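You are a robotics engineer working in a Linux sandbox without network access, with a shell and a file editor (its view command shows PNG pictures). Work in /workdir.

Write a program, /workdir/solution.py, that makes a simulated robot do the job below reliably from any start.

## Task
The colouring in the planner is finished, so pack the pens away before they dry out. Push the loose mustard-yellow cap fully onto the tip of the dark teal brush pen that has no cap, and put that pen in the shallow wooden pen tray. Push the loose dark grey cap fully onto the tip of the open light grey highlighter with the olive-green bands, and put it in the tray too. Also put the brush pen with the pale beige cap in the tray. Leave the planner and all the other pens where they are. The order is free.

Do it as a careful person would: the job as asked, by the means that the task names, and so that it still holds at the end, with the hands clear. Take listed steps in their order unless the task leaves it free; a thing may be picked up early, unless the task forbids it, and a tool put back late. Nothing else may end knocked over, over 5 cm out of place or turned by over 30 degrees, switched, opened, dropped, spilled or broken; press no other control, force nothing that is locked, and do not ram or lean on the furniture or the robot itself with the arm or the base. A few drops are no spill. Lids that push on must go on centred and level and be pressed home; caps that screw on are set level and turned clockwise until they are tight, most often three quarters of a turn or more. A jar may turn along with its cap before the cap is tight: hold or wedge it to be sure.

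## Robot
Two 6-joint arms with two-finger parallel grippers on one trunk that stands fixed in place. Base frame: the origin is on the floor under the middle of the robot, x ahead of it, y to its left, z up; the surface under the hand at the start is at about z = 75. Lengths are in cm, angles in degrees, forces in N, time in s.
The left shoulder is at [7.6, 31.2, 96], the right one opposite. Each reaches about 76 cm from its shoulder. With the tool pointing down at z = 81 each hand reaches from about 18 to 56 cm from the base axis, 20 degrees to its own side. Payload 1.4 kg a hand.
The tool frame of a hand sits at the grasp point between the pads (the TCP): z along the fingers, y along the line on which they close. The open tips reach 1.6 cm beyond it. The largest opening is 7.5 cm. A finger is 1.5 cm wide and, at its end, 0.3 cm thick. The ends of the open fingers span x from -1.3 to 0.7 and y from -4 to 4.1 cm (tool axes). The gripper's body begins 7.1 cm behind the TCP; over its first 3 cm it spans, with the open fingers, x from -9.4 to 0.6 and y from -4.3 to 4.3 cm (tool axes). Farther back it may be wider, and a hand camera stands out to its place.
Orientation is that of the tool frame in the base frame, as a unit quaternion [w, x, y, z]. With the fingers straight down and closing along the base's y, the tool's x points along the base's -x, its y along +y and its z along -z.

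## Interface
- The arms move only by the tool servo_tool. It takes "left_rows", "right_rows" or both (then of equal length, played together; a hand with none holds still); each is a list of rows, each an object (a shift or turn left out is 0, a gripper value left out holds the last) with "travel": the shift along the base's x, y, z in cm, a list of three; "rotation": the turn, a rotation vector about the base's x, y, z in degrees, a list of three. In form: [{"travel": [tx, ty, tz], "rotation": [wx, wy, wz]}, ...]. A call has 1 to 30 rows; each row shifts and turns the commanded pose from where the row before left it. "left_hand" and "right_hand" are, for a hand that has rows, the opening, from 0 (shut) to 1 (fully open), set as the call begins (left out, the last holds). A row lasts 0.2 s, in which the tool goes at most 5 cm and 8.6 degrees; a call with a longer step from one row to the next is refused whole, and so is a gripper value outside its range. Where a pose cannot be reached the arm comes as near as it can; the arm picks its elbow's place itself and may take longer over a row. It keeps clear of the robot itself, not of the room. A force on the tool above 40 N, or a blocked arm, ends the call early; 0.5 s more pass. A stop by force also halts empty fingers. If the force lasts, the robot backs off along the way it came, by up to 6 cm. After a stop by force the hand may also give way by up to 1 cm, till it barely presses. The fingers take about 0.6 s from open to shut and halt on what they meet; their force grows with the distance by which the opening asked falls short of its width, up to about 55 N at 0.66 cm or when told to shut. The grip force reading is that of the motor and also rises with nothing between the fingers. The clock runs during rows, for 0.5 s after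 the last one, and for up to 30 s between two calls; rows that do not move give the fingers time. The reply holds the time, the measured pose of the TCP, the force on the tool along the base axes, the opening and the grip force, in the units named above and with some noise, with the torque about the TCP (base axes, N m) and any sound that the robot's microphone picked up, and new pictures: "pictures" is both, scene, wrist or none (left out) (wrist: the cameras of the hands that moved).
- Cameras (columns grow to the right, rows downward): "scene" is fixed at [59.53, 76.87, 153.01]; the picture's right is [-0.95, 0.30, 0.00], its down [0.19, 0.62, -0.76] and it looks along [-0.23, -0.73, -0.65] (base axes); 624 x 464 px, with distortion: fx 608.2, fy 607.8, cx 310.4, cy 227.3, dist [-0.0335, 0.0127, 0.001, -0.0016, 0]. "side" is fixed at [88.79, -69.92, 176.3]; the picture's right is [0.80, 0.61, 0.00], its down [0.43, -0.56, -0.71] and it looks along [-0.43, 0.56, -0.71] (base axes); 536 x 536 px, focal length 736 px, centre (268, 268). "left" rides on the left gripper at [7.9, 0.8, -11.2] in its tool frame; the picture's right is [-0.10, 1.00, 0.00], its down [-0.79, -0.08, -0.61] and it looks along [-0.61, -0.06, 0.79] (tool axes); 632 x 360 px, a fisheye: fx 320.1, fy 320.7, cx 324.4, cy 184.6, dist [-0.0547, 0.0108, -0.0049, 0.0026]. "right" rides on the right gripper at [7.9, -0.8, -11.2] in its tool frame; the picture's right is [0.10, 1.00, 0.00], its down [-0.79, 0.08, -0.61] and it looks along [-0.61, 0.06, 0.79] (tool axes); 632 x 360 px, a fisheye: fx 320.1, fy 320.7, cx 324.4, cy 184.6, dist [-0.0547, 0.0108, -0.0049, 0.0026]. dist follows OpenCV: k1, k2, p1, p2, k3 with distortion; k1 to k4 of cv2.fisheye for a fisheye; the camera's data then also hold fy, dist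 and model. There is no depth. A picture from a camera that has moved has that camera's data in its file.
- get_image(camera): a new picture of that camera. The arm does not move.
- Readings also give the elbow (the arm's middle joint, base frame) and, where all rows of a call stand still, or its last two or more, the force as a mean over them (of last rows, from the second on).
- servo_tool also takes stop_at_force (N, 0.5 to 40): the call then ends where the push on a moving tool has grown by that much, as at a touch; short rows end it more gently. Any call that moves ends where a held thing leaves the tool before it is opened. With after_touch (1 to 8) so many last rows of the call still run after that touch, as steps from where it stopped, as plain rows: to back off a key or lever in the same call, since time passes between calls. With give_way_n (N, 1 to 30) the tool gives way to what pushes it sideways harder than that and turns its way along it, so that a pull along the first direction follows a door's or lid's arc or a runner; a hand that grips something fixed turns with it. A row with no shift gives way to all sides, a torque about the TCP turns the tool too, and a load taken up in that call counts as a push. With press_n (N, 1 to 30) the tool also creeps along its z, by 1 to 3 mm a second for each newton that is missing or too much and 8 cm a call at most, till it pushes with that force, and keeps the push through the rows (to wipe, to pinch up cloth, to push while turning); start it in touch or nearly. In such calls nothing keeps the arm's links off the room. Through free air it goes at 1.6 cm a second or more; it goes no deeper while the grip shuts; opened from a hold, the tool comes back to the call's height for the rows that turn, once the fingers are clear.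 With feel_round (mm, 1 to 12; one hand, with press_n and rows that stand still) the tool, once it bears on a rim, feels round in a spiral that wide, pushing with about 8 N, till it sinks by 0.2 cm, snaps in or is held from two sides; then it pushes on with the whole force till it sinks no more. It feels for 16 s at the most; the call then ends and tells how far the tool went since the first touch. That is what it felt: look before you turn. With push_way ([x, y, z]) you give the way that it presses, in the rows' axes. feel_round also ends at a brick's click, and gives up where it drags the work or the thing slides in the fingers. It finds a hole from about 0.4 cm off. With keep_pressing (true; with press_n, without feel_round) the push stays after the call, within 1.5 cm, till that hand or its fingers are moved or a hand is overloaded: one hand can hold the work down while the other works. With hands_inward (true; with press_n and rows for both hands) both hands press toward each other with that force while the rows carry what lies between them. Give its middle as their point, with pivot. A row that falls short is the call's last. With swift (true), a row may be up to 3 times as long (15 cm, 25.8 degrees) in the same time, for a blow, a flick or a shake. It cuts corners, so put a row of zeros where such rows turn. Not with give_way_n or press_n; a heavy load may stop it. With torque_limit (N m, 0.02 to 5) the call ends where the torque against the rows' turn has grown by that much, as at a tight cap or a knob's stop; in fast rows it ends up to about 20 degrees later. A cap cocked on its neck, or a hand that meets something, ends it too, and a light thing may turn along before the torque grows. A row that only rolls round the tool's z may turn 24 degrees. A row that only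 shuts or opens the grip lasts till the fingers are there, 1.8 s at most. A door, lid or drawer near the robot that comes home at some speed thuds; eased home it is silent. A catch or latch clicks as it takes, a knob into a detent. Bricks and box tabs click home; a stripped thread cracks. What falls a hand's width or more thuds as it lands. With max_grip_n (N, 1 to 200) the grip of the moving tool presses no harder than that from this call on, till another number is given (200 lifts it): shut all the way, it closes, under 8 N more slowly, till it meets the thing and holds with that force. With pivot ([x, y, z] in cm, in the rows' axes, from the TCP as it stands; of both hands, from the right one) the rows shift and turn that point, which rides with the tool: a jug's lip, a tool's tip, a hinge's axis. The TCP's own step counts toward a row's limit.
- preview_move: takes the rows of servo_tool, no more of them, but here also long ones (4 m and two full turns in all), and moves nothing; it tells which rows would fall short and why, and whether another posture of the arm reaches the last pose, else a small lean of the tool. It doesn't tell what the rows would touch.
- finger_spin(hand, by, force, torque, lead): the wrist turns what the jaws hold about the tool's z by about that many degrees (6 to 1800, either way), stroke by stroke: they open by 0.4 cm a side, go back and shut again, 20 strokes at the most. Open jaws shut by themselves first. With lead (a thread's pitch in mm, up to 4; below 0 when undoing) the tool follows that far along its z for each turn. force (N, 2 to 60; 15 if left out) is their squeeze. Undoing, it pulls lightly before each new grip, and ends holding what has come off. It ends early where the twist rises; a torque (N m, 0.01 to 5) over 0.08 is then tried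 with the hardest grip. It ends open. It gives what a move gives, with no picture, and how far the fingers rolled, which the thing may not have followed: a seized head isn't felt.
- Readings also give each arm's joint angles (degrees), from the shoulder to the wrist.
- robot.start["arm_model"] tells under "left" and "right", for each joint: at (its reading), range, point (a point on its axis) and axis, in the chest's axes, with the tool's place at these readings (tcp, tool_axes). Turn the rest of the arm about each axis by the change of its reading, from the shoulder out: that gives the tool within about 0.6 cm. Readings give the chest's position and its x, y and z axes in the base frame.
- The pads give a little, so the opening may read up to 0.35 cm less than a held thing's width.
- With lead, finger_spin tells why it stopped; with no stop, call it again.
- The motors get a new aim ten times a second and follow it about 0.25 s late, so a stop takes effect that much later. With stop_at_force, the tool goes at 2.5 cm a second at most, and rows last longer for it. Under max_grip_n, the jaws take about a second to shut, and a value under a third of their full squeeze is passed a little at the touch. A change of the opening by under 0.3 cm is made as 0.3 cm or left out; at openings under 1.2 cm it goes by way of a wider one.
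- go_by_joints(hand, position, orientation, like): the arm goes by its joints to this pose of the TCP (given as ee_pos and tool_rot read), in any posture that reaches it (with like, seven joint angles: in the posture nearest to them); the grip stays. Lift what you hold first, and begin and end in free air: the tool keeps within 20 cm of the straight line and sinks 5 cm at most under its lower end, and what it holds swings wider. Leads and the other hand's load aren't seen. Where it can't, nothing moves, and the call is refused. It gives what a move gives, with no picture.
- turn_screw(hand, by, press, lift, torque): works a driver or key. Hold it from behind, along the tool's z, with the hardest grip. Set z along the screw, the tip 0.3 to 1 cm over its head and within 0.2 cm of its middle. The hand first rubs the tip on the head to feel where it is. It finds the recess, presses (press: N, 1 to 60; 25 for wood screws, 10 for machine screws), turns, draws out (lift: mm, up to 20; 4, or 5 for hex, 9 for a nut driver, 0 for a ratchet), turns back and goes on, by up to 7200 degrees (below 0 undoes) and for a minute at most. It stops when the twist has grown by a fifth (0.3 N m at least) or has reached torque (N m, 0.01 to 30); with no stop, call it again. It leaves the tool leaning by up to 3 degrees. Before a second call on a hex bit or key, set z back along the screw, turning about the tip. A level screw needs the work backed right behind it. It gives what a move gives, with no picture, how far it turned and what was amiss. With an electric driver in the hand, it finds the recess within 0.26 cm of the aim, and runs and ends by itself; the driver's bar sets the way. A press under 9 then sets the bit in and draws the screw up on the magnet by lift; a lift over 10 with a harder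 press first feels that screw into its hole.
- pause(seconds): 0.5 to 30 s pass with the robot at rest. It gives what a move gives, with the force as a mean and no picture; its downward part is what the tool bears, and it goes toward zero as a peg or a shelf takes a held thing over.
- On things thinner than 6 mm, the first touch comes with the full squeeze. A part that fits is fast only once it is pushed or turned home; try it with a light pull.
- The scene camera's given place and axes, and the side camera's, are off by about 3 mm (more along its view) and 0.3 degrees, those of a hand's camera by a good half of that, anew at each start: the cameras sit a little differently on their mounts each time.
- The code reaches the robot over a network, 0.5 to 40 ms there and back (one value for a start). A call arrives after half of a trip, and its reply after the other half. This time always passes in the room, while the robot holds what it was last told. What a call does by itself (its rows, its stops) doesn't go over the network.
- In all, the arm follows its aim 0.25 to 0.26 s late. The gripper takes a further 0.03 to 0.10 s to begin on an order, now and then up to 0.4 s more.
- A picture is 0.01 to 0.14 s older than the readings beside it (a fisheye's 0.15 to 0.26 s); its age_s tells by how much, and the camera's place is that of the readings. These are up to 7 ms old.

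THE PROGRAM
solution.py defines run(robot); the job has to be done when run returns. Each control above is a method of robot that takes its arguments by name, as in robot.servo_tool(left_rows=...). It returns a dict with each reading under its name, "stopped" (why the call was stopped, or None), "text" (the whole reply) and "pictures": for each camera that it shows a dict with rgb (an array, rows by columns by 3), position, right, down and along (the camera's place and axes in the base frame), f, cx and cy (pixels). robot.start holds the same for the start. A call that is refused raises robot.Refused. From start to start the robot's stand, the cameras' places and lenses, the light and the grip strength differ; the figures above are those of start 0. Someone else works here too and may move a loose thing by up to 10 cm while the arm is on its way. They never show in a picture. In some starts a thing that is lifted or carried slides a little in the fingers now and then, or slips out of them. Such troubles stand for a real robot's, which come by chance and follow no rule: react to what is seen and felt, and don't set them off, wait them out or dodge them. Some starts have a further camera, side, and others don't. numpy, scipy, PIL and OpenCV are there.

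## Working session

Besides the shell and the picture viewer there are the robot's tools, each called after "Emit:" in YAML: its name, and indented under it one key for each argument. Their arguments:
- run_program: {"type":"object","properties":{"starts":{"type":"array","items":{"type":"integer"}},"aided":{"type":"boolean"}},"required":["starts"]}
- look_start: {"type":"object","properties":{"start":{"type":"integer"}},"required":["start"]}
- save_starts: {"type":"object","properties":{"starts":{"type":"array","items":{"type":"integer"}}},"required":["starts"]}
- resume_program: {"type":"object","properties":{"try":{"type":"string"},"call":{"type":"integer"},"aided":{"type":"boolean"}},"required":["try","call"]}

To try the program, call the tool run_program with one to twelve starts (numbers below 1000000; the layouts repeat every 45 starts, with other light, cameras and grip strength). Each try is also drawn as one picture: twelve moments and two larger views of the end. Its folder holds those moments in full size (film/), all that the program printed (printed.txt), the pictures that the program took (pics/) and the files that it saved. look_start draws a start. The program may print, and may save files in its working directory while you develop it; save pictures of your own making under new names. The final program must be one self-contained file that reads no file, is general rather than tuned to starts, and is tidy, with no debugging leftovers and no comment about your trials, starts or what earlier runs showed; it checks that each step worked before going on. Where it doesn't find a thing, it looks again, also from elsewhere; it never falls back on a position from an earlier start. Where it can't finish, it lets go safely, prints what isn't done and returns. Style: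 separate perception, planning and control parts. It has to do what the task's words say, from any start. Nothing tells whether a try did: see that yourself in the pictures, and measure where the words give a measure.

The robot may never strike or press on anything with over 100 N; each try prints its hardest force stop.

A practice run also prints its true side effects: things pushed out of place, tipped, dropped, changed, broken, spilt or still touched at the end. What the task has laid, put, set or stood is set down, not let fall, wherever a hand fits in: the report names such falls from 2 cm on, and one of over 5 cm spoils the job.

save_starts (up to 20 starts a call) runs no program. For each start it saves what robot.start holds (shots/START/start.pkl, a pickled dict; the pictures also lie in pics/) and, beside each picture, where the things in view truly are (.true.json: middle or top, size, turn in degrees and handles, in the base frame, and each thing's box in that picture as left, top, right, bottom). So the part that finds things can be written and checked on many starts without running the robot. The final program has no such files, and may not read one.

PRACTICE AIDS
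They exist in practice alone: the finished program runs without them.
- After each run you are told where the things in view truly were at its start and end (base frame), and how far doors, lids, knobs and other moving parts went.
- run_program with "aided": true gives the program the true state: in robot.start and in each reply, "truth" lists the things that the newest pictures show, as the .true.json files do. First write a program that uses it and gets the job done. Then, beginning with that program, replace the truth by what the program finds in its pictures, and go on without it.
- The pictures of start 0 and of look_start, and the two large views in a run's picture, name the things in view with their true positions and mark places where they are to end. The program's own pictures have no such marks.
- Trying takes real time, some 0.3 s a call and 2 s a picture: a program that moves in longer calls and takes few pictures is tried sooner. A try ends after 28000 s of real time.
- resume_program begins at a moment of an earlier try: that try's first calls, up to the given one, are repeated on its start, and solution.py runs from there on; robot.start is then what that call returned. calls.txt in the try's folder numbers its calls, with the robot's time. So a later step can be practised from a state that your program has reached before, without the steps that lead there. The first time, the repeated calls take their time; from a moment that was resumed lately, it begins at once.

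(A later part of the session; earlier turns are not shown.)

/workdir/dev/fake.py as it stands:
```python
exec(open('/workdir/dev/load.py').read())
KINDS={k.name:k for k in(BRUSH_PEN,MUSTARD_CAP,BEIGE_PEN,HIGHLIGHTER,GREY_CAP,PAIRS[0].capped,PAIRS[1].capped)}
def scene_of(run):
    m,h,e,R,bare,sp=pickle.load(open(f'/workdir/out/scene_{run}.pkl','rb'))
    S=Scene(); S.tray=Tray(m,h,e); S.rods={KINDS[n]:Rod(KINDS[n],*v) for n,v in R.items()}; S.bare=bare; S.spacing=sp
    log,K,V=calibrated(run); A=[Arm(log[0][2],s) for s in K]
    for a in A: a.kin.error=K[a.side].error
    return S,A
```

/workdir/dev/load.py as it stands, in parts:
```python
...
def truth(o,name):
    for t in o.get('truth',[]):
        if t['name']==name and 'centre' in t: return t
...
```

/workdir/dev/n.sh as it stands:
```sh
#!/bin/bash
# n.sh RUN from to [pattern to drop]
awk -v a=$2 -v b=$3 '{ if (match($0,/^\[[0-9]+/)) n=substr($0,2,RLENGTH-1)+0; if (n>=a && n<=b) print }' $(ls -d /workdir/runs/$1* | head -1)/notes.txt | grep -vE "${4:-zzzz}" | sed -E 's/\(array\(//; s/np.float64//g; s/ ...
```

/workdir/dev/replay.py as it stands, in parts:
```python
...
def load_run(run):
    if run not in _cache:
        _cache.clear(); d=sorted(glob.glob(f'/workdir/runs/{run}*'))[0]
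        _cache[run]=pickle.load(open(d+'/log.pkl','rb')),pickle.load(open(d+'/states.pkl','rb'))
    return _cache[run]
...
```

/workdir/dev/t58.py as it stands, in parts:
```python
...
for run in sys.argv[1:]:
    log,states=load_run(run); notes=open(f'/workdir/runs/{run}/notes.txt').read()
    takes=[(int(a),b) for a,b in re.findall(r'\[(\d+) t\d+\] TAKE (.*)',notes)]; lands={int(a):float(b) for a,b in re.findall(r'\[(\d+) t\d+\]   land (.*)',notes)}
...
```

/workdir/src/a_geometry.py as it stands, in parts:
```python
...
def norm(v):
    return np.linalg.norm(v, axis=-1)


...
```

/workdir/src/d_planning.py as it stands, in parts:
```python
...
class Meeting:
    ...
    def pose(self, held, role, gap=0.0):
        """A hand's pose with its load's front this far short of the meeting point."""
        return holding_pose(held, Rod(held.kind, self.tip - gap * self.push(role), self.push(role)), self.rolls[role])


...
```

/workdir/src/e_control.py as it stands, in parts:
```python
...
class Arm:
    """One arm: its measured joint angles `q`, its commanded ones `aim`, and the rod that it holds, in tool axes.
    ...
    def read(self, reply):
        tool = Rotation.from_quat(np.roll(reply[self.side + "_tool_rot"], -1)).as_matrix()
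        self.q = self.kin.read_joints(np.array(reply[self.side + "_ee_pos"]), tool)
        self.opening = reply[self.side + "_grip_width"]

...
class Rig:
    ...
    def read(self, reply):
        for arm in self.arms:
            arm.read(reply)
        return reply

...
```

Emit:
run_program:
  starts: [40,41,42,43,44,45,46,47,48,49]
  aided: true

```text
start 40: the program ran to its end; ended at 737 s after 324 calls; force stops 0; side effects: none; picture: runs/024_start40/film.png
truly, at the start (base frame, cm): ochre brush pen middle [49.0, 21.0, 75.5], turned -90.0 degrees; pen tray top [33.0, 0.0, 75.5], turned -90.0 degrees; olive highlighter middle [33.8, -23.0, 75.5], turned -90.0 degrees; sand brush pen middle [57.4, 16.0, 75.5], turned -114.0 degrees; brick brush pen middle [32.5, -1.7, 76.0], turned -90.0 degrees; mist brush pen middle [32.7, 0.3, 76.0], turned -90.0 degrees; pen tray middle [33.0, 0.0, 75.8], turned -90.0 degrees; brick pen cap middle [40.0, -1.7, 76.1], turned -90.0 degrees; olive highlighter cap middle [40.0, -30.9, 76.8], turned -90.0 degrees; cocoa brush pen middle [32.6, 2.4, 76.0], turned -90.0 degrees; mist pen cap middle [40.2, 0.3, 76.1], turned -90.0 degrees; sky brush pen middle [32.5, 4.4, 76.0], turned -90.0 degrees; cocoa pen cap middle [40.1, 2.4, 76.1], turned -90.0 degrees; plum brush pen middle [32.7, 6.5, 76.0], turned -90.0 degrees; sky pen cap middle [40.0, 4.4, 76.1], turned -90.0 degrees; coral brush pen middle [32.6, 8.5, 76.0], turned -90.0 degrees
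truly, at the end (base frame, cm): ochre brush pen middle [33.9, -4.4, 76.1], turned 89.0 degrees; pen tray top [33.0, 0.0, 75.5], turned -90.0 degrees; olive highlighter middle [33.4, -7.1, 76.1], turned -90.0 degrees; sand brush pen middle [32.9, -9.9, 76.0], turned -90.0 degrees; swatch card middle [51.0, 45.0, 75.0], its own corners [[46.6, 49.7, 75.0], [48.1, 39.3, 75.0], [55.4, 40.3, 75.0], [53.9, 50.7, 75.0]], 100% lying open; eraser middle [48.0, -52.0, 75.6], turned -70.0 degrees; moss brush pen middle [32.5, 10.6, 76.0], turned -90.0 degrees; rose brush pen middle [61.7, -31.7, 75.5], turned 154.0 degrees; moss pen cap middle [40.0, 10.6, 76.1], turned -90.0 degrees; sand pen cap middle [40.5, -9.9, 76.1], turned -90.0 degrees; ink pad lid middle [64.9, 45.0, 76.4], turned to -0.0 degrees (shut 0.0, open 175.0); coral brush pen middle [32.6, 8.5, 76.0], turned -90.0 degrees; sepia ink pad middle [65.0, 45.0, 75.6], turned -90.0 degrees; misspelt label middle [49.5, -69.0, 75.0], turned -66.0 degrees; olive highlighter cap middle [27.8, -7.0, 76.1], turned -90.0 degrees; coral pen cap middle [40.1, 8.5, 76.1], turned -90.0 degrees
truly, parts that move: label printer's power key slides from 0 (shut) to 2 (open) mm: -0 at the start, -0 to -0 on the way, -0 at the end; print key slides from 0 (shut) to 2 (open) mm: -0 at the start, -0 to -0 on the way, -0 at the end; binder clip lever turns from 0 (shut) to 67 (open) degrees: 32.9 at the start, 32.9 to 32.9 on the way, 32.9 at the end; ink pad lid turns from 0 (shut) to 175 (open) degrees: -0 at the start, -0 to -0 on the way, -0 at the end; binder clip lever turns from 0 (shut) to 68 (open) degrees: 31.4 at the start, 31.4 to 31.4 on the way, 31.4 at the end; planner cover turns from 0 (shut) to 180 (open) degrees: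 177.9 at the start, 177.9 to 177.9 on the way, 177.9 at the end
All three pens lie capped in the tray.
[324 t737] end cpu 71

start 41: the program ran to its end; ended at 753 s after 341 calls; force stops 0; side effects: none; picture: runs/024_start41/film.png
truly, at the start (base frame, cm): ochre brush pen middle [49.0, 21.0, 75.5], turned -90.0 degrees; pen tray top [33.0, 0.0, 75.5], turned -90.0 degrees; olive highlighter middle [33.8, -23.0, 75.5], turned -90.0 degrees; sand brush pen middle [57.4, 16.0, 75.5], turned -114.0 degrees; brick brush pen middle [32.5, -1.7, 76.0], turned -90.0 degrees; mist brush pen middle [32.7, 0.3, 76.0], turned -90.0 degrees; cocoa brush pen middle [32.6, 2.4, 76.0], turned -90.0 degrees; pen tray middle [33.0, 0.0, 75.8], turned -90.0 degrees; sky brush pen middle [32.5, 4.4, 76.0], turned -90.0 degrees; brick pen cap middle [40.0, -1.7, 76.1], turned -90.0 degrees; plum brush pen middle [32.7, 6.5, 76.0], turned -90.0 degrees; mist pen cap middle [40.2, 0.3, 76.1], turned -90.0 degrees; coral brush pen middle [32.6, 8.5, 76.0], turned -90.0 degrees; cocoa pen cap middle [40.1, 2.4, 76.1], turned -90.0 degrees; ochre pen cap middle [37.6, 28.0, 75.6], turned -90.0 degrees; sky pen cap middle [40.0, 4.4, 76.1], turned -90.0 degrees
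truly, at the end (base frame, cm): ochre brush pen middle [33.1, -4.5, 76.1], turned 90.0 degrees; pen tray top [33.0, 0.0, 75.5], turned -90.0 degrees; olive highlighter middle [33.4, -7.2, 76.1], turned -90.0 degrees; sand brush pen middle [32.9, -10.0, 76.0], turned -90.0 degrees; eraser middle [48.0, -52.0, 75.6], turned -70.0 degrees; swatch card middle [51.0, 45.0, 75.0], its own corners [[46.6, 49.7, 75.0], [48.1, 39.3, 75.0], [55.4, 40.3, 75.0], [53.9, 50.7, 75.0]], 100% lying open; moss brush pen middle [32.4, 10.6, 76.0], turned -90.0 degrees; rose brush pen middle [61.7, -31.7, 75.5], turned 154.0 degrees; moss pen cap middle [40.0, 10.5, 76.1], turned -90.0 degrees; sand pen cap middle [40.4, -10.1, 76.1], turned -90.0 degrees; misspelt label middle [49.5, -69.0, 75.0], turned -66.0 degrees; coral brush pen middle [32.5, 8.5, 76.0], turned -90.0 degrees; ink pad lid middle [64.9, 45.0, 76.4], turned to -0.0 degrees (shut 0.0, open 175.0); sepia ink pad middle [65.0, 45.0, 75.6], turned -90.0 degrees; olive highlighter cap middle [27.8, -7.3, 76.1], turned 90.0 degrees; coral pen cap middle [40.1, 8.5, 76.1], turned -90.0 degrees
truly, parts that move: label printer's power key slides from 0 (shut) to 2 (open) mm: -0 at the start, -0 to -0 on the way, -0 at the end; print key slides from 0 (shut) to 2 (open) mm: -0 at the start, -0 to -0 on the way, -0 at the end; binder clip lever turns from 0 (shut) to 67 (open) degrees: 32.9 at the start, 32.9 to 32.9 on the way, 32.9 at the end; ink pad lid turns from 0 (shut) to 175 (open) degrees: -0 at the start, -0 to -0 on the way, -0 at the end; binder clip lever turns from 0 (shut) to 68 (open) degrees: 31.4 at the start, 31.4 to 31.4 on the way, 31.4 at the end; planner cover turns from 0 (shut) to 180 (open) degrees: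 177.9 at the start, 177.9 to 177.9 on the way, 177.9 at the end
All three pens lie capped in the tray.
[341 t753] end cpu 66

start 42: the program ran to its end; ended at 708 s after 314 calls; force stops 0; side effects: none; picture: runs/024_start42/film.png
truly, at the start (base frame, cm): ochre brush pen middle [49.0, 21.0, 75.5], turned -90.0 degrees; pen tray top [33.0, 0.0, 75.5], turned -90.0 degrees; olive highlighter middle [33.8, -23.0, 75.5], turned -90.0 degrees; sand brush pen middle [57.4, 16.0, 75.5], turned -114.0 degrees; brick brush pen middle [32.5, -1.7, 76.0], turned -90.0 degrees; mist brush pen middle [32.7, 0.3, 76.0], turned -90.0 degrees; pen tray middle [33.0, 0.0, 75.8], turned -90.0 degrees; brick pen cap middle [40.0, -1.7, 76.1], turned -90.0 degrees; cocoa brush pen middle [32.6, 2.4, 76.0], turned -90.0 degrees; mist pen cap middle [40.2, 0.3, 76.1], turned -90.0 degrees; sky brush pen middle [32.5, 4.4, 76.0], turned -90.0 degrees; cocoa pen cap middle [40.1, 2.4, 76.1], turned -90.0 degrees; plum brush pen middle [32.7, 6.5, 76.0], turned -90.0 degrees; sky pen cap middle [40.0, 4.4, 76.1], turned -90.0 degrees; coral brush pen middle [32.6, 8.5, 76.0], turned -90.0 degrees; plum pen cap middle [40.2, 6.5, 76.1], turned -90.0 degrees
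truly, at the end (base frame, cm): ochre brush pen middle [33.2, -4.1, 76.1], turned 90.0 degrees; pen tray top [33.0, 0.0, 75.5], turned -90.0 degrees; olive highlighter middle [33.8, -7.4, 76.1], turned -90.0 degrees; sand brush pen middle [32.8, -10.1, 76.0], turned -90.0 degrees; eraser middle [48.0, -52.0, 75.6], turned -70.0 degrees; swatch card middle [51.0, 45.0, 75.0], its own corners [[46.6, 49.7, 75.0], [48.1, 39.3, 75.0], [55.4, 40.3, 75.0], [53.9, 50.7, 75.0]], 100% lying open; moss brush pen middle [32.4, 10.6, 76.0], turned -90.0 degrees; rose brush pen middle [61.7, -31.7, 75.5], turned 154.0 degrees; sand pen cap middle [40.4, -10.1, 76.1], turned -90.0 degrees; moss pen cap middle [40.0, 10.6, 76.1], turned -90.0 degrees; misspelt label middle [49.5, -69.0, 75.0], turned -66.0 degrees; ink pad lid middle [64.9, 45.0, 76.4], turned to -0.0 degrees (shut 0.0, open 175.0); coral brush pen middle [32.5, 8.5, 76.0], turned -90.0 degrees; sepia ink pad middle [65.0, 45.0, 75.6], turned -90.0 degrees; olive highlighter cap middle [28.1, -7.2, 76.1], turned -90.0 degrees; coral pen cap middle [40.1, 8.5, 76.1], turned -90.0 degrees
truly, parts that move: label printer's power key slides from 0 (shut) to 2 (open) mm: -0 at the start, -0 to -0 on the way, -0 at the end; print key slides from 0 (shut) to 2 (open) mm: -0 at the start, -0 to -0 on the way, -0 at the end; binder clip lever turns from 0 (shut) to 67 (open) degrees: 32.9 at the start, 32.9 to 32.9 on the way, 32.9 at the end; ink pad lid turns from 0 (shut) to 175 (open) degrees: -0 at the start, -0 to -0 on the way, -0 at the end; binder clip lever turns from 0 (shut) to 68 (open) degrees: 31.4 at the start, 31.4 to 31.4 on the way, 31.4 at the end; planner cover turns from 0 (shut) to 180 (open) degrees: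 177.9 at the start, 177.9 to 177.9 on the way, 177.9 at the end
All three pens lie capped in the tray.
[314 t708] end cpu 66

start 43: the program ran to its end; ended at 663 s after 286 calls; force stops 0; side effects: none; picture: runs/024_start43/film.png
truly, at the start (base frame, cm): ochre brush pen middle [49.0, 21.0, 75.5], turned -90.0 degrees; pen tray top [33.0, 0.0, 75.5], turned -90.0 degrees; olive highlighter middle [33.8, -23.0, 75.5], turned -90.0 degrees; sand brush pen middle [57.4, 16.0, 75.5], turned -114.0 degrees; brick brush pen middle [32.5, -1.7, 76.0], turned -90.0 degrees; mist brush pen middle [32.7, 0.3, 76.0], turned -90.0 degrees; pen tray middle [33.0, 0.0, 75.8], turned -90.0 degrees; brick pen cap middle [40.0, -1.7, 76.1], turned -90.0 degrees; cocoa brush pen middle [32.6, 2.4, 76.0], turned -90.0 degrees; mist pen cap middle [40.2, 0.3, 76.1], turned -90.0 degrees; sky brush pen middle [32.5, 4.4, 76.0], turned -90.0 degrees; cocoa pen cap middle [40.1, 2.4, 76.1], turned -90.0 degrees; plum brush pen middle [32.7, 6.5, 76.0], turned -90.0 degrees; sky pen cap middle [40.0, 4.4, 76.1], turned -90.0 degrees; coral brush pen middle [32.6, 8.5, 76.0], turned -90.0 degrees; olive highlighter cap middle [40.0, -30.9, 76.8], turned -90.0 degrees
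truly, at the end (base frame, cm): ochre brush pen middle [33.9, -4.5, 76.1], turned 90.0 degrees; pen tray top [33.0, 0.0, 75.5], turned -90.0 degrees; olive highlighter middle [33.6, -7.3, 76.1], turned -90.0 degrees; sand brush pen middle [33.0, -10.0, 76.0], turned -90.0 degrees; eraser middle [48.0, -52.0, 75.6], turned -70.0 degrees; swatch card middle [51.0, 45.0, 75.0], its own corners [[46.6, 49.7, 75.0], [48.1, 39.3, 75.0], [55.4, 40.3, 75.0], [53.9, 50.7, 75.0]], 100% lying open; moss brush pen middle [32.5, 10.6, 76.0], turned -90.0 degrees; rose brush pen middle [61.7, -31.7, 75.5], turned 154.0 degrees; moss pen cap middle [40.0, 10.6, 76.1], turned -90.0 degrees; coral brush pen middle [32.6, 8.5, 76.0], turned -90.0 degrees; sand pen cap middle [40.5, -10.0, 76.1], turned -90.0 degrees; ink pad lid middle [64.9, 45.0, 76.4], turned to -0.0 degrees (shut 0.0, open 175.0); misspelt label middle [49.5, -69.0, 75.0], turned -66.0 degrees; sepia ink pad middle [65.0, 45.0, 75.6], turned -90.0 degrees; coral pen cap middle [40.1, 8.5, 76.1], turned -90.0 degrees; olive highlighter cap middle [27.9, -7.4, 76.1], turned 90.0 degrees
truly, parts that move: label printer's power key slides from 0 (shut) to 2 (open) mm: -0 at the start, -0 to -0 on the way, -0 at the end; print key slides from 0 (shut) to 2 (open) mm: -0 at the start, -0 to -0 on the way, -0 at the end; binder clip lever turns from 0 (shut) to 67 (open) degrees: 32.9 at the start, 32.9 to 32.9 on the way, 32.9 at the end; ink pad lid turns from 0 (shut) to 175 (open) degrees: -0 at the start, -0 to -0 on the way, -0 at the end; binder clip lever turns from 0 (shut) to 68 (open) degrees: 31.4 at the start, 31.4 to 31.4 on the way, 31.4 at the end; planner cover turns from 0 (shut) to 180 (open) degrees: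 177.9 at the start, 177.9 to 177.9 on the way, 177.9 at the end
All three pens lie capped in the tray.
[286 t663] end cpu 64

start 44: the program ran to its end; ended at 670 s after 293 calls; force stops 0; side effects: none; picture: runs/024_start44/film.png
truly, at the start (base frame, cm): ochre brush pen middle [49.0, 21.0, 75.5], turned -90.0 degrees; pen tray top [33.0, 0.0, 75.5], turned -90.0 degrees; olive highlighter middle [33.8, -23.0, 75.5], turned -90.0 degrees; sand brush pen middle [57.4, 16.0, 75.5], turned -114.0 degrees; brick brush pen middle [32.5, -1.7, 76.0], turned -90.0 degrees; mist brush pen middle [32.7, 0.3, 76.0], turned -90.0 degrees; pen tray middle [33.0, 0.0, 75.8], turned -90.0 degrees; brick pen cap middle [40.0, -1.7, 76.1], turned -90.0 degrees; cocoa brush pen middle [32.6, 2.4, 76.0], turned -90.0 degrees; olive highlighter cap middle [40.0, -30.9, 76.8], turned -90.0 degrees; mist pen cap middle [40.2, 0.3, 76.1], turned -90.0 degrees; sky brush pen middle [32.5, 4.4, 76.0], turned -90.0 degrees; cocoa pen cap middle [40.1, 2.4, 76.1], turned -90.0 degrees; plum brush pen middle [32.7, 6.5, 76.0], turned -90.0 degrees; sky pen cap middle [40.0, 4.4, 76.1], turned -90.0 degrees; ochre pen cap middle [37.6, 28.0, 75.6], turned -90.0 degrees
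truly, at the end (base frame, cm): ochre brush pen middle [33.0, -4.1, 76.1], turned 90.0 degrees; pen tray top [33.0, 0.0, 75.5], turned -90.0 degrees; olive highlighter middle [33.4, -7.5, 76.1], turned -90.0 degrees; sand brush pen middle [32.9, -9.8, 76.0], turned -91.0 degrees; eraser middle [48.0, -52.0, 75.6], turned -70.0 degrees; swatch card middle [51.0, 45.0, 75.0], its own corners [[46.6, 49.7, 75.0], [48.1, 39.3, 75.0], [55.4, 40.3, 75.0], [53.9, 50.7, 75.0]], 100% lying open; moss brush pen middle [32.4, 10.6, 76.0], turned -90.0 degrees; rose brush pen middle [61.7, -31.7, 75.5], turned 154.0 degrees; moss pen cap middle [40.0, 10.6, 76.1], turned -90.0 degrees; misspelt label middle [49.5, -69.0, 75.0], turned -66.0 degrees; ink pad lid middle [64.9, 45.0, 76.4], turned to -0.0 degrees (shut 0.0, open 175.0); coral brush pen middle [32.5, 8.5, 76.0], turned -90.0 degrees; sand pen cap middle [40.5, -9.9, 76.1], turned -91.0 degrees; sepia ink pad middle [65.0, 45.0, 75.6], turned -90.0 degrees; coral pen cap middle [40.1, 8.5, 76.1], turned -90.0 degrees; olive highlighter cap middle [27.8, -7.6, 76.0], turned 90.0 degrees
truly, parts that move: label printer's power key slides from 0 (shut) to 2 (open) mm: -0 at the start, -0 to -0 on the way, -0 at the end; print key slides from 0 (shut) to 2 (open) mm: -0 at the start, -0 to -0 on the way, -0 at the end; binder clip lever turns from 0 (shut) to 67 (open) degrees: 32.9 at the start, 32.4 to 32.9 on the way, 32.4 at the end; ink pad lid turns from 0 (shut) to 175 (open) degrees: -0 at the start, -0 to -0 on the way, -0 at the end; binder clip lever turns from 0 (shut) to 68 (open) degrees: 31.4 at the start, 31.4 to 31.4 on the way, 31.4 at the end; planner cover turns from 0 (shut) to 180 (open) degrees: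 177.9 at the start, 177.9 to 177.9 on the way, 177.9 at the end
All three pens lie capped in the tray.
[293 t670] end cpu 65

start 45: the program ran to its end; ended at 702 s after 307 calls; force stops 0; side effects: none; picture: runs/024_start45/film.png
truly, at the start (base frame, cm): ochre brush pen middle [54.0, 21.0, 75.5], turned -90.0 degrees; pen tray top [38.0, 0.0, 75.5], turned -90.0 degrees; olive highlighter middle [38.8, -23.0, 75.5], turned -90.0 degrees; sand brush pen middle [62.4, 16.0, 75.5], turned -114.0 degrees; brick brush pen middle [37.5, -1.7, 76.0], turned -90.0 degrees; mist brush pen middle [37.7, 0.3, 76.0], turned -90.0 degrees; pen tray middle [38.0, 0.0, 75.8], turned -90.0 degrees; cocoa brush pen middle [37.6, 2.4, 76.0], turned -90.0 degrees; sky brush pen middle [37.5, 4.4, 76.0], turned -90.0 degrees; brick pen cap middle [45.0, -1.7, 76.1], turned -90.0 degrees; mist pen cap middle [45.2, 0.3, 76.1], turned -90.0 degrees; plum brush pen middle [37.7, 6.5, 76.0], turned -90.0 degrees; cocoa pen cap middle [45.1, 2.4, 76.1], turned -90.0 degrees; coral brush pen middle [37.6, 8.5, 76.0], turned -90.0 degrees; sky pen cap middle [45.0, 4.4, 76.1], turned -90.0 degrees; olive highlighter cap middle [45.0, -30.9, 76.8], turned -90.0 degrees
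truly, at the end (base frame, cm): ochre brush pen middle [38.9, -3.9, 76.1], turned 91.0 degrees; pen tray top [38.0, 0.0, 75.5], turned -90.0 degrees; olive highlighter middle [37.0, -7.0, 76.1], turned -89.0 degrees; sand brush pen middle [37.8, -10.2, 76.0], turned -90.0 degrees; eraser middle [53.0, -52.0, 75.6], turned -70.0 degrees; swatch card middle [56.0, 45.0, 75.0], its own corners [[51.6, 49.7, 75.0], [53.1, 39.3, 75.0], [60.4, 40.3, 75.0], [58.9, 50.7, 75.0]], 100% lying open; moss brush pen middle [37.5, 10.6, 76.0], turned -90.0 degrees; coral brush pen middle [37.6, 8.5, 76.0], turned -90.0 degrees; sand pen cap middle [45.3, -10.3, 76.1], turned -90.0 degrees; moss pen cap middle [45.0, 10.6, 76.1], turned -90.0 degrees; olive highlighter cap middle [31.3, -7.0, 76.1], turned -89.0 degrees; misspelt label middle [54.5, -69.0, 75.0], turned -66.0 degrees; plum brush pen middle [37.7, 6.5, 76.0], turned -90.0 degrees; rose brush pen middle [66.7, -31.7, 75.5], turned 154.0 degrees; coral pen cap middle [45.1, 8.6, 76.1], turned -90.0 degrees; ochre pen cap middle [31.4, -4.0, 76.1], turned -90.0 degrees
truly, parts that move: label printer's power key slides from 0 (shut) to 2 (open) mm: -0 at the start, -0 to -0 on the way, -0 at the end; ink pad lid turns from 0 (shut) to 175 (open) degrees: -0 at the start, -0 to -0 on the way, -0 at the end; binder clip lever turns from 0 (shut) to 67 (open) degrees: 32.9 at the start, 32.9 to 32.9 on the way, 32.9 at the end; planner cover turns from 0 (shut) to 180 (open) degrees: 177.9 at the start, 177.9 to 177.9 on the way, 177.9 at the end
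All three pens lie capped in the tray.
[307 t702] end cpu 64

start 46: the program ran to its end; ended at 737 s after 322 calls; force stops 0; side effects: none; picture: runs/024_start46/film.png
truly, at the start (base frame, cm): ochre brush pen middle [49.0, 16.0, 75.5], turned -90.0 degrees; pen tray top [33.0, -5.0, 75.5], turned -90.0 degrees; olive highlighter middle [33.8, -28.0, 75.5], turned -90.0 degrees; sand brush pen middle [57.4, 11.0, 75.5], turned -114.0 degrees; brick brush pen middle [32.4, -6.7, 76.0], turned -90.0 degrees; mist brush pen middle [32.6, -4.7, 76.0], turned -90.0 degrees; pen tray middle [33.0, -5.0, 75.8], turned -90.0 degrees; cocoa brush pen middle [32.5, -2.6, 76.0], turned -90.0 degrees; brick pen cap middle [40.0, -6.7, 76.1], turned -90.0 degrees; mist pen cap middle [40.2, -4.7, 76.1], turned -90.0 degrees; sky brush pen middle [32.5, -0.6, 76.0], turned -90.0 degrees; cocoa pen cap middle [40.1, -2.6, 76.1], turned -90.0 degrees; plum brush pen middle [32.7, 1.5, 76.0], turned -90.0 degrees; sky pen cap middle [40.0, -0.6, 76.1], turned -90.0 degrees; coral brush pen middle [32.6, 3.5, 76.0], turned -90.0 degrees; plum pen cap middle [40.2, 1.5, 76.1], turned -90.0 degrees
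truly, at the end (base frame, cm): ochre brush pen middle [33.0, -12.2, 76.1], turned 89.0 degrees; pen tray top [33.0, -5.0, 75.5], turned -90.0 degrees; olive highlighter middle [33.7, -9.6, 76.1], turned -91.0 degrees; sand brush pen middle [33.9, -14.9, 76.0], turned 90.0 degrees; swatch card middle [51.0, 40.0, 75.0], its own corners [[46.6, 44.7, 75.0], [48.1, 34.3, 75.0], [55.4, 35.3, 75.0], [53.9, 45.7, 75.0]], 100% lying open; eraser middle [48.0, -57.0, 75.6], turned -70.0 degrees; sand pen cap middle [26.3, -14.8, 76.1], turned 90.0 degrees; ochre pen cap middle [25.5, -12.1, 76.1], turned -92.0 degrees; rose brush pen middle [61.7, -36.7, 75.5], turned 154.0 degrees; shopping card middle [59.0, 58.0, 75.0], its own corners [[55.8, 63.5, 75.0], [54.9, 53.1, 75.0], [62.2, 52.4, 75.0], [63.2, 62.9, 75.0]], 100% lying open; olive highlighter cap middle [28.1, -9.4, 76.1], turned -91.0 degrees; ink pad lid middle [64.9, 40.0, 76.4], turned to -0.0 degrees (shut 0.0, open 175.0); sepia ink pad middle [65.0, 40.0, 75.6], turned -90.0 degrees; brick brush pen middle [32.4, -6.7, 76.0], turned -90.0 degrees; bookmark ribbon middle [51.9, -13.9, 75.1], its own corners [[55.2, -13.4, 75.6], [55.0, -12.6, 75.6], [48.6, -14.4, 75.0], [48.9, -15.2, 75.0]], 100% lying open; moss brush pen middle [32.4, 5.6, 76.0], turned -90.0 degrees
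truly, parts that move: binder clip lever turns from 0 (shut) to 67 (open) degrees: 32.9 at the start, 32.9 to 32.9 on the way, 32.9 at the end; ink pad lid turns from 0 (shut) to 175 (open) degrees: -0 at the start, -0 to -0 on the way, -0 at the end; planner cover turns from 0 (shut) to 180 (open) degrees: 177.9 at the start, 177.9 to 177.9 on the way, 177.9 at the end; binder clip lever turns from 0 (shut) to 68 (open) degrees: 31.4 at the start, 31.4 to 31.4 on the way, 31.4 at the end
All three pens lie capped in the tray.
[322 t737] end cpu 72

start 47: the program ran to its end; ended at 778 s after 347 calls; force stops 0; side effects: none; picture: runs/024_start47/film.png
truly, at the start (base frame, cm): ochre brush pen middle [44.0, 21.0, 75.5], turned -90.0 degrees; pen tray top [28.0, 0.0, 75.5], turned -90.0 degrees; olive highlighter middle [28.8, -23.0, 75.5], turned -90.0 degrees; sand brush pen middle [52.4, 16.0, 75.5], turned -114.0 degrees; brick brush pen middle [27.5, -1.7, 76.0], turned -90.0 degrees; mist brush pen middle [27.7, 0.3, 76.0], turned -90.0 degrees; cocoa brush pen middle [27.6, 2.4, 76.0], turned -90.0 degrees; pen tray middle [28.0, 0.0, 75.8], turned -90.0 degrees; sky brush pen middle [27.5, 4.4, 76.0], turned -90.0 degrees; brick pen cap middle [35.0, -1.7, 76.1], turned -90.0 degrees; mist pen cap middle [35.2, 0.3, 76.1], turned -90.0 degrees; plum brush pen middle [27.7, 6.5, 76.0], turned -90.0 degrees; cocoa pen cap middle [35.1, 2.4, 76.1], turned -90.0 degrees; sky pen cap middle [35.0, 4.4, 76.1], turned -90.0 degrees; coral brush pen middle [27.6, 8.5, 76.0], turned -90.0 degrees; plum pen cap middle [35.2, 6.5, 76.1], turned -90.0 degrees
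truly, at the end (base frame, cm): ochre brush pen middle [28.1, -4.5, 76.1], turned 90.0 degrees; pen tray top [28.0, 0.1, 75.5], turned -90.0 degrees; olive highlighter middle [28.6, -7.3, 76.1], turned -90.0 degrees; sand brush pen middle [27.9, -10.0, 76.0], turned -90.0 degrees; eraser middle [43.0, -52.0, 75.6], turned -70.0 degrees; swatch card middle [46.0, 45.0, 75.0], its own corners [[41.6, 49.7, 75.0], [43.1, 39.3, 75.0], [50.4, 40.3, 75.0], [48.9, 50.7, 75.0]], 100% lying open; rose brush pen middle [56.7, -31.7, 75.5], turned 154.0 degrees; ink pad lid middle [59.9, 45.0, 76.4], turned to -0.0 degrees (shut 0.0, open 175.0); sepia ink pad middle [60.0, 45.0, 75.6], turned -90.0 degrees; misspelt label middle [44.5, -69.0, 75.0], turned -66.0 degrees; sand pen cap middle [35.4, -10.0, 76.1], turned -90.0 degrees; moss brush pen middle [27.4, 10.6, 76.0], turned -90.0 degrees; moss pen cap middle [35.0, 10.6, 76.1], turned -90.0 degrees; coral brush pen middle [27.5, 8.6, 76.0], turned -90.0 degrees; coral pen cap middle [35.1, 8.6, 76.1], turned -90.0 degrees; olive highlighter cap middle [22.9, -7.4, 76.1], turned 90.0 degrees
truly, parts that move: label printer's power key slides from 0 (shut) to 2 (open) mm: -0 at the start, -0 to -0 on the way, -0 at the end; print key slides from 0 (shut) to 2 (open) mm: -0 at the start, -0 to -0 on the way, -0 at the end; binder clip lever turns from 0 (shut) to 67 (open) degrees: 32.9 at the start, 32.9 to 32.9 on the way, 32.9 at the end; ink pad lid turns from 0 (shut) to 175 (open) degrees: -0 at the start, -0 to -0 on the way, -0 at the end; binder clip lever turns from 0 (shut) to 68 (open) degrees: 31.4 at the start, 31.4 to 31.4 on the way, 31.4 at the end; planner cover turns from 0 (shut) to 180 (open) degrees: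 177.9 at the start, 177.9 to 177.9 on the way, 177.9 at the end
All three pens lie capped in the tray.
[347 t778] end cpu 71

start 48: the program ran to its end; ended at 747 s after 332 calls; force stops 0; side effects: none; picture: runs/024_start48/film.png
truly, at the start (base frame, cm): ochre brush pen middle [49.0, 21.0, 75.5], turned -90.0 degrees; pen tray top [33.0, 0.0, 75.5], turned -90.0 degrees; olive highlighter middle [33.8, -23.0, 75.5], turned -90.0 degrees; sand brush pen middle [57.4, 16.0, 75.5], turned -114.0 degrees; brick brush pen middle [32.5, -1.7, 76.0], turned -90.0 degrees; mist brush pen middle [32.7, 0.3, 76.0], turned -90.0 degrees; pen tray middle [33.0, 0.0, 75.8], turned -90.0 degrees; brick pen cap middle [40.0, -1.7, 76.1], turned -90.0 degrees; cocoa brush pen middle [32.6, 2.4, 76.0], turned -90.0 degrees; ochre pen cap middle [37.6, 28.0, 75.6], turned -90.0 degrees; olive highlighter cap middle [40.0, -30.9, 76.8], turned -90.0 degrees; mist pen cap middle [40.2, 0.3, 76.1], turned -90.0 degrees; sky brush pen middle [32.5, 4.4, 76.0], turned -90.0 degrees; cocoa pen cap middle [40.1, 2.4, 76.1], turned -90.0 degrees; plum brush pen middle [32.7, 6.5, 76.0], turned -90.0 degrees; swatch card middle [51.0, 45.0, 75.0], its own corners [[46.6, 49.7, 75.0], [48.1, 39.3, 75.0], [55.4, 40.3, 75.0], [53.9, 50.7, 75.0]], 100% lying open
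truly, at the end (base frame, cm): ochre brush pen middle [33.0, -4.4, 76.1], turned 90.0 degrees; pen tray top [33.0, 0.0, 75.5], turned -90.0 degrees; olive highlighter middle [33.3, -7.1, 76.1], turned -91.0 degrees; sand brush pen middle [32.6, -10.1, 76.0], turned -91.0 degrees; eraser middle [48.0, -52.0, 75.6], turned -70.0 degrees; swatch card middle [51.0, 45.0, 75.0], its own corners [[46.6, 49.7, 75.0], [48.1, 39.3, 75.0], [55.4, 40.3, 75.0], [53.9, 50.7, 75.0]], 100% lying open; moss brush pen middle [32.4, 10.6, 76.0], turned -90.0 degrees; rose brush pen middle [61.7, -31.7, 75.5], turned 154.0 degrees; moss pen cap middle [40.0, 10.6, 76.1], turned -90.0 degrees; sand pen cap middle [40.2, -10.2, 76.1], turned -91.0 degrees; coral brush pen middle [32.5, 8.6, 76.0], turned -90.0 degrees; ink pad lid middle [64.9, 45.0, 76.4], turned to -0.0 degrees (shut 0.0, open 175.0); sepia ink pad middle [65.0, 45.0, 75.6], turned -90.0 degrees; coral pen cap middle [40.1, 8.6, 76.1], turned -90.0 degrees; olive highlighter cap middle [27.6, -7.1, 76.1], turned 89.0 degrees; plum brush pen middle [32.6, 6.5, 76.0], turned -90.0 degrees
truly, parts that move: label printer's power key slides from 0 (shut) to 2 (open) mm: -0 at the start, -0 to -0 on the way, -0 at the end; print key slides from 0 (shut) to 2 (open) mm: -0 at the start, -0 to -0 on the way, -0 at the end; binder clip lever turns from 0 (shut) to 67 (open) degrees: 32.9 at the start, 32.9 to 32.9 on the way, 32.9 at the end; ink pad lid turns from 0 (shut) to 175 (open) degrees: -0 at the start, -0 to -0 on the way, -0 at the end; binder clip lever turns from 0 (shut) to 68 (open) degrees: 31.4 at the start, 31.4 to 31.4 on the way, 31.4 at the end; planner cover turns from 0 (shut) to 180 (open) degrees: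 177.9 at the start, 177.9 to 177.9 on the way, 177.9 at the end
All three pens lie capped in the tray.
[332 t747] end cpu 68

start 49: the program ran to its end; ended at 676 s after 292 calls; force stops 0; side effects: none; picture: runs/024_start49/film.png
truly, at the start (base frame, cm): ochre brush pen middle [54.0, 21.0, 75.5], turned -90.0 degrees; pen tray top [38.0, 0.0, 75.5], turned -90.0 degrees; olive highlighter middle [38.8, -23.0, 75.5], turned -90.0 degrees; sand brush pen middle [62.4, 16.0, 75.5], turned -114.0 degrees; brick brush pen middle [37.5, -1.7, 76.0], turned -90.0 degrees; ochre pen cap middle [42.6, 28.0, 75.6], turned -90.0 degrees; mist brush pen middle [37.7, 0.3, 76.0], turned -90.0 degrees; moss brush pen middle [37.5, 10.6, 76.0], turned -90.0 degrees; pen tray middle [38.0, 0.0, 75.8], turned -90.0 degrees; cocoa brush pen middle [37.6, 2.4, 76.0], turned -90.0 degrees; coral brush pen middle [37.6, 8.5, 76.0], turned -90.0 degrees; sky brush pen middle [37.5, 4.4, 76.0], turned -90.0 degrees; moss pen cap middle [45.0, 10.6, 76.1], turned -90.0 degrees; brick pen cap middle [45.0, -1.7, 76.1], turned -90.0 degrees; plum brush pen middle [37.7, 6.5, 76.0], turned -90.0 degrees; mist pen cap middle [45.2, 0.3, 76.1], turned -90.0 degrees
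truly, at the end (base frame, cm): ochre brush pen middle [38.9, -4.3, 76.1], turned 91.0 degrees; pen tray top [38.0, 0.0, 75.5], turned -90.0 degrees; olive highlighter middle [37.0, -7.0, 76.1], turned -89.0 degrees; sand brush pen middle [37.9, -9.8, 76.0], turned -91.0 degrees; eraser middle [53.0, -52.0, 75.6], turned -70.0 degrees; swatch card middle [56.0, 45.0, 75.0], its own corners [[51.6, 49.7, 75.0], [53.1, 39.3, 75.0], [60.4, 40.3, 75.0], [58.9, 50.7, 75.0]], 100% lying open; moss brush pen middle [37.5, 10.7, 76.0], turned -90.0 degrees; coral brush pen middle [37.6, 8.6, 76.0], turned -90.0 degrees; moss pen cap middle [45.0, 10.6, 76.1], turned -90.0 degrees; olive highlighter cap middle [31.4, -7.2, 76.1], turned 91.0 degrees; sand pen cap middle [45.5, -9.8, 76.1], turned -91.0 degrees; plum brush pen middle [37.6, 6.6, 76.0], turned -90.0 degrees; coral pen cap middle [45.1, 8.6, 76.1], turned -90.0 degrees; rose brush pen middle [66.7, -31.7, 75.5], turned 154.0 degrees; ochre pen cap middle [31.4, -4.4, 76.1], turned -89.0 degrees; sky brush pen middle [37.4, 4.5, 76.0], turned -90.0 degrees
truly, parts that move: ink pad lid turns from 0 (shut) to 175 (open) degrees: -0 at the start, -0 to -0 on the way, -0 at the end; binder clip lever turns from 0 (shut) to 67 (open) degrees: 32.9 at the start, 32.9 to 32.9 on the way, 32.9 at the end; planner cover turns from 0 (shut) to 180 (open) degrees: 177.9 at the start, 177.9 to 177.9 on the way, 177.9 at the end
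All three pens lie capped in the tray.
[292 t676] end cpu 65
```

```bash
cd /workdir; python3 dev/t58.py $(ls runs | grep -E "^(024)_") | sed -E 's/ +/ /g' | sed -n '1,4p;17,40p' | cut -c1-170; echo; grep -c "THREADED False\|SEATED False" runs/024_*/notes.txt | tr '\n' ' ' | sed 's#runs/##g; s#/notes.txt##g'; echo; grep -h "MEET" runs/024_*/notes.txt | cut -d' ' -f3- | sort | uniq -c | sort -rn; echo; grep -H "left the tool" runs/0{1[0-9],2[234]}_*/notes.txt | grep MSG | cut -c6-75
```

```text
start45 258 beige-capped pen left back 9.7 way land 0.08 tips [0.08 0.07] roll -0 move [0.27 0.04 0.07] w 0.88 fz 2.1 at [62. 16.]
start41 195 mustard cap right back 3.9 way [ 0 land 0.12 tips [0.12 0.13] roll 0 move [ 0.29 -0.1 0.05] w 1.18 fz 0.4 at [30. 21.]
start42 184 open brush pen right back 4.9 way land -0.09 tips [-0.09 -0.09] roll 0 move [0.15 0.03 0.04] w 0.9 fz 2.2 at [48. 0.]
start44 243 beige-capped pen left back 8.1 way land -0.37 tips [-0.37 -0.38] roll -0 move [0.22 0.13 0.04] w 0.88 fz 1.3 at [58. 16.]
76 [-0.05 -0.03 -0.01 0.02 0.07]

start41 195 mustard cap right back 3.9 way [ 0 land 0.12 tips [0.12 0.13] roll 0 move [ 0.29 -0.1 0.05] w 1.18 fz 0.4 at [30. 21.]
start44 169 mustard cap right back 3.9 way [ 0 land 0.12 tips [0.13 0.12] roll -0 move [0.11 0. 0.01] w 1.18 fz 1.0 at [30. 21.]
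start40 196 mustard cap right back 4.0 way [0. land -0.09 tips [-0.08 -0.09] roll -0 move [-0.12 0.02 -0.01] w 1.17 fz -0.6 at [32. 18.]
start43 167 mustard cap right back 3.9 way [ 0 land -0.05 tips [-0.05 -0.05] roll 0 move [ 0.09 0.04 -0.01] w 1.15 fz 0.6 at [32. 19.]
start46 171 mustard cap right back 4.0 way [1. land 0.13 tips [0.13 0.12] roll -0 move [-0.02 0.05 -0.02] w 1.15 fz 2.2 at [32. 15.]

024_start40:0 024_start41:2 024_start42:0 024_start43:0 024_start44:0 024_start45:1 024_start46:0 024_start47:1 024_start48:1 024_start49:0 
      3 MEET left [34. 24. 82.] -75.0 0.26 [-20. -60.]
      3 MEET left [31. 24. 82.] -60.0 0.26 [-30. -50.]
      2 MEET right [31. 21. 82.] -135.0 0.0 [-60. -10.]
      2 MEET right [31. 15. 82.] -150.0 0.0 [-60. -10.]
      2 MEET left [34. 18. 82.] 45.0 0.0 [-10. -60.]
      1 MEET right [31. 18. 82.] -135.0 0.0 [-60. -10.]
      1 MEET left [46. 18. 82.] 180.0 0.26 [60. 50.]
      1 MEET left [40. -6. 82.] 150.0 -0.26 [60. 10.]
      1 MEET left [34. 18. 82.] -75.0 0.26 [-20. -60.]
      1 MEET left [31. 27. 82.] -75.0 0.26 [-20. -60.]
      1 MEET left [31. 21. 82.] 45.0 0.0 [-10. -70.]
      1 MEET left [28. 24. 82.] -60.0 0.26 [-40. -40.]
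      1 MEET left [ 31. -12.  82.] 150.0 0.0 [60. 10.]

014_start3/notes.txt:[235 t516] MSG stopped in row 9 (right hand): the
015_start3/notes.txt:[186 t415] MSG stopped in row 15 (right hand): th
015_start3/notes.txt:[242 t546] MSG stopped in row 22 (right hand): th
018_start8/notes.txt:[236 t508] MSG stopped in row 21 (right hand): th
019_start10/notes.txt:[73 t182] MSG stopped in row 11 (right hand): th
019_start13/notes.txt:[76 t186] MSG stopped in row 8 (right hand): the
019_start15/notes.txt:[171 t373] MSG stopped in row 11 (right hand): t
022_start24/notes.txt:[180 t430] MSG stopped in row 27 (right hand): t
023_start32/notes.txt:[194 t442] MSG stopped in row 7 (right hand): th
```

```bash
cd /workdir; cat > dev/t60.py <<'EOF'
# true place of each carried thing in the hand, call by call: report the jumps
exec(open('/workdir/dev/replay.py').read())
import re
NAMES={"open brush pen": "ochre brush pen", "mustard cap": "ochre pen cap", "open highlighter": "olive highlighter", "grey cap": "olive highlighter cap","beige-capped pen": "sand brush pen", "capped highlighter": "olive highlighter", "capped brush pen": "ochre brush pen"}
for run in sys.argv[1:]:
    log,states=load_run(run); notes=open(f'/workdir/runs/{run}/notes.txt').read()
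    takes=[(int(a),b.strip(),c) for a,b,c in re.findall(r'\[(\d+) t\d+\] TAKE (.*) (left|right) back',notes)]
    err=pickle.loads(states[-1][2])['err']; A={s:Arm(log[0][2],s) for s in('left','right')}; out=[]
    pressing={int(a) for a in re.findall(r'\[(\d+) t\d+\] +(?:press|to |land|tucked)',notes)}
    for a,e in zip(A.values(),err): a.kin.error=e
    for n0,kind,side in takes:
        a=A[side]; n=n0+1
        while n<len(log) and log[n][1].get(side+'_hand',1)!=0: n+=1
        last=None
        for m in range(n+1,len(log)):
            if log[m][1].get(side+'_hand',0)>0: break
            o=log[m][2]; t=truth(o,NAMES[kind]); a.read(o)
            if not t or 'centre' not in t: continue
            p=(np.array(t['centre'])-a.pose[0])@a.pose[1]
            if last is not None and norm(p-last[1])>0.75 and not pressing&set(range(m-1,m+2)): out.append(f"{kind[:9]} {side[0]} {last[0]}->{m} {(p-last[1]).round(1)} w{a.opening}")
            last=m,p
            if a.opening<0.3: break
    print(run,' | '.join(out),flush=True)
EOF
python3 dev/t60.py $(ls runs | grep -E "^(022|023|024)_") | sed -E 's/ +/ /g' | cut -c1-330
```

```text
022_start20 
022_start21 
022_start22 
022_start23 open high l 74->75 [-0.3 -0.8 -0.1] w0.97 | open high l 106->107 [0.6 0.6 0.2] w0.97 | mustard c r 170->171 [ 0.7 0.7 -0.1] w1.15 | mustard c r 183->184 [-1.1 -0.4 0.1] w1.15
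022_start24 mustard c r 179->180 [5.8 2.5 5.2] w0.0 | open brus l 212->213 [ 0. -0.8 -0. ] w0.9
022_start25 
022_start26 mustard c r 174->175 [ 0.3 -0.8 -0. ] w1.07 | mustard c r 232->233 [ 0. 0.8 -0.1] w1.16 | mustard c r 235->236 [ 0.3 -0.7 -0. ] w1.16
022_start27 
022_start28 grey cap r 61->62 [-0.6 0.6 -0.1] w1.02 | mustard c l 176->177 [ 0.7 -0.3 -0.1] w1.17
022_start29 
023_start30 
023_start31 
023_start32 mustard c r 193->194 [-5.4 1.1 1.9] w0.0
023_start33 
023_start34 
023_start35 
023_start36 
023_start37 
023_start38 
023_start39 
024_start40 open brus l 174->175 [ 0.3 0.7 -0. ] w0.91 | beige-cap l 278->279 [ 0.9 0.2 -0. ] w0.88
024_start41 
024_start42 
024_start43 
024_start44 
024_start45 
024_start46 grey cap r 61->62 [-0.6 -0.5 -0.1] w0.98
024_start47 mustard c l 180->181 [-0. -0.9 -0. ] w1.16
024_start48 grey cap r 76->77 [-0.9 0.3 -0. ] w1.01
024_start49 
```

```bash
cd /workdir; for s in 41 45 47 48; do for n in $(grep "THREADED False" runs/024_start$s/notes.txt | sed -E 's/^\[([0-9]+).*/\1/'); do echo "== $s $n $(awk -v n=$n '{match($0,/^\[[0-9]+/); k=substr($0,2,RLENGTH-1)+0; if (k<=n && /MEET/) m=$0} END{print m}' runs/024_start$s/notes.txt)"; W=215 dev/n.sh 024_start$s $((n-9)) $((n)) "glide| load" | sed -E 's/mid //; s/ t[0-9]+\]/]/' | tail -14; done; done
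```

```text
== 41 95 [72 t183] MEET left [34. 24. 82.] -75.0 0.26 [-20. -60.]
[87] face open highlighter [32.5 29.83 80.36] hd -74.9 rise 14.5 sup 1.00 [1.4 1.4] moved [-0. -0.01 0.04] [ 1. -0. 0.] T [32.5, 29.7, 80.2]), 10.0, 75)
[87] face grey cap [34.58 22.99 82.12] hd 104.8 rise -14.7 sup 1.00 [1.6 1.6] moved [-0.06 0. 0.05] [0.64 0.01 0.77] T [34.7, 22.8, 82. ]), -167.0, 75)
[87] SIGHT True gap -0.63 miss 0.25 skew 0.4
[87] to -1.50 from gap -0.63 miss 0.25 skew 0.4
[88] to -0.32 from gap -0.77 miss 0.29 skew 1.3
[89] to -1.50 from gap -0.65 miss 0.27 skew 0.4
[90] to -0.31 from gap -0.76 miss 0.23 skew 1.2
[91] to -1.50 from gap -0.61 miss 0.30 skew 0.9
[92] to -0.35 from gap -0.80 miss 0.27 skew 1.0
[93] to -1.50 from gap -0.53 miss 0.46 skew 0.6
[94] to -0.34 from gap -0.79 miss 0.28 skew 0.8
[95] THREADED False gap -0.58 miss 0.42 skew 0.6
== 41 232 [209 t474] MEET left [34. 18. 82.] 45.0 0.0 [-10. -60.]
[224] face open brush pen [27.79 11.68 82.6 ] hd 44.9 rise 0.1 sup 1.00 [2.4 2.4] moved [ 0. -0. -0.] [1. 0. 0.] T [27.8, 11.6, 82.3]), -45.0, 90)
[224] face mustard cap [36.27 20.22 82.63] hd -135.3 rise 0.0 sup 0.92 [1.2 1.2] moved [-0.01 -0.02 -0.02] [ 0.91 0.01 -0.41] T [36.2, 20. , 82.3]), 136.0, 89)
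[224] SIGHT True gap 0.68 miss 0.08 skew 0.3
[224] to 0.30 from gap 0.68 miss 0.08 skew 0.3
[225] to 0.30 from gap 0.09 miss 0.59 skew 0.4
[226] to 0.30 from gap 0.12 miss 0.55 skew 0.6
[227] to 0.00 from gap 0.19 miss 0.46 skew 0.4
[228] to 0.00 from gap 0.04 miss 0.51 skew 0.2
[229] to -0.35 from gap 0.00 miss 0.51 skew 0.0
[230] to -0.75 from gap -0.24 miss 0.51 skew 0.4
[232] face open brush pen [27.85 11.43 82.7 ] hd 44.5 rise -0.5 sup 1.00 [2.2 2. ] moved [ 0. -0.02 -0.02] [1. 0. 0.] T [27.9, 11.2, 82.4]), -45.0, 90)
[232] face mustard cap [35.33 18.95 81.95] hd -135.6 rise 0.5 sup 0.84 [1. 1.6] moved [0.05 0.04 0.12] [ 0.91 0.01 -0.41] T [35.3, 18.7, 81.6]), 135.0, 90)
[232] SIGHT True gap -0.74 miss 0.68 skew 0.1
[232] THREADED False gap -0.74 miss 0.68 skew 0.1
== 45 94 [72 t182] MEET left [31. 24. 82.] -60.0 0.26 [-30. -50.]
[86] face open highlighter [28.12 29.33 80.31] hd -60.4 rise 14.5 sup 1.00 [1.4 1.4] moved [-0. -0.02 0.02] [ 1. -0. -0.] T [27.9, 29. , 80.2]), 22.0, 75)
[86] face grey cap [31.83 23.18 82.29] hd 119.6 rise -14.6 sup 1.00 [1.6 1.6] moved [-0.01 -0.01 0.01] [ 0.64 -0.01 0.77] T [31.6, 22.9, 82.4]), -7.0, 74)
[86] SIGHT True gap -0.56 miss 0.23 skew 0.1
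[86] to -1.50 from gap -0.56 miss 0.23 skew 0.1
[87] to -0.14 from gap -0.59 miss 0.28 skew 1.4
[88] to -1.50 from gap -0.37 miss 0.24 skew 0.5
[89] to -0.16 from gap -0.61 miss 0.19 skew 0.9
[90] to -1.50 from gap -0.34 miss 0.21 skew 0.8
[91] to -0.16 from gap -0.61 miss 0.17 skew 0.8
[92] to -1.50 from gap -0.45 miss 0.25 skew 0.8
[93] to -0.16 from gap -0.61 miss 0.20 skew 0.8
[94] THREADED False gap -0.37 miss 0.31 skew 0.9
== 47 203 [178 t426] MEET right [31. 15. 82.] -150.0 0.0 [-60. -10.]
[194] face open brush pen [38.57 19.44 82.14] hd -149.7 rise -0.4 sup 1.00 [2.8 2.6] moved [ 0.02 -0. 0.09] [ 0.98 -0.01 -0.21] T [38.3, 19.7, 81.8]), 120.0, 90)
[194] face mustard cap [29.53 13.95 82.11] hd 30.9 rise 0.2 sup 1.00 [2. 2.2] moved [-0. -0.02 0.03] [ 1. -0.01 -0. ] T [29.2, 14.1, 81.9]), -60.0, 90)
[194] SIGHT True gap -0.77 miss 0.16 skew 0.6
[194] to -1.50 from gap -0.77 miss 0.16 skew 0.6
[195] to -2.20 from gap -1.28 miss 0.22 skew 0.8
[196] to -0.93 from gap -1.38 miss 0.21 skew 2.1
[197] to -2.20 from gap -0.93 miss 0.05 skew 0.0
[198] to -0.96 from gap -1.41 miss 0.24 skew 2.0
[199] to -2.20 from gap -1.05 miss 0.10 skew 0.2
[200] to -0.95 from gap -1.40 miss 0.22 skew 1.9
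[201] to -2.20 from gap -1.06 miss 0.12 skew 0.4
[202] to -0.99 from gap -1.44 miss 0.23 skew 2.0
[203] THREADED False gap -1.18 miss 0.11 skew 0.3
== 48 97 [74 t188] MEET left [31. 27. 82.] -75.0 0.26 [-20. -60.]
[89] face open highlighter [29.44 32.71 80.31] hd -74.7 rise 14.9 sup 1.00 [1.4 1.4] moved [0. 0.01 0.02] [ 1. -0. -0.] T [29.7, 32.8, 80.3]), 9.0, 75)
[89] face grey cap [31.3 25.74 82. ] hd 105.3 rise -15.1 sup 1.00 [1.4 1.4] moved [-0.06 -0.03 0.05] [0.64 0. 0.77] T [31.6, 25.8, 82. ]), -168.0, 75)
[89] SIGHT True gap -0.60 miss 0.23 skew 0.2
[89] to -1.50 from gap -0.60 miss 0.23 skew 0.2
[90] to -0.22 from gap -0.67 miss 0.23 skew 1.7
[91] to -1.50 from gap -0.49 miss 0.18 skew 0.4
[92] to -0.25 from gap -0.70 miss 0.20 skew 1.5
[93] to -1.50 from gap -0.66 miss 0.26 skew 0.5
[94] to -0.25 from gap -0.70 miss 0.23 skew 1.2
[95] to -1.50 from gap -0.54 miss 0.44 skew 0.8
[96] to -0.28 from gap -0.73 miss 0.26 skew 1.5
[97] THREADED False gap -0.66 miss 0.33 skew 0.8
```

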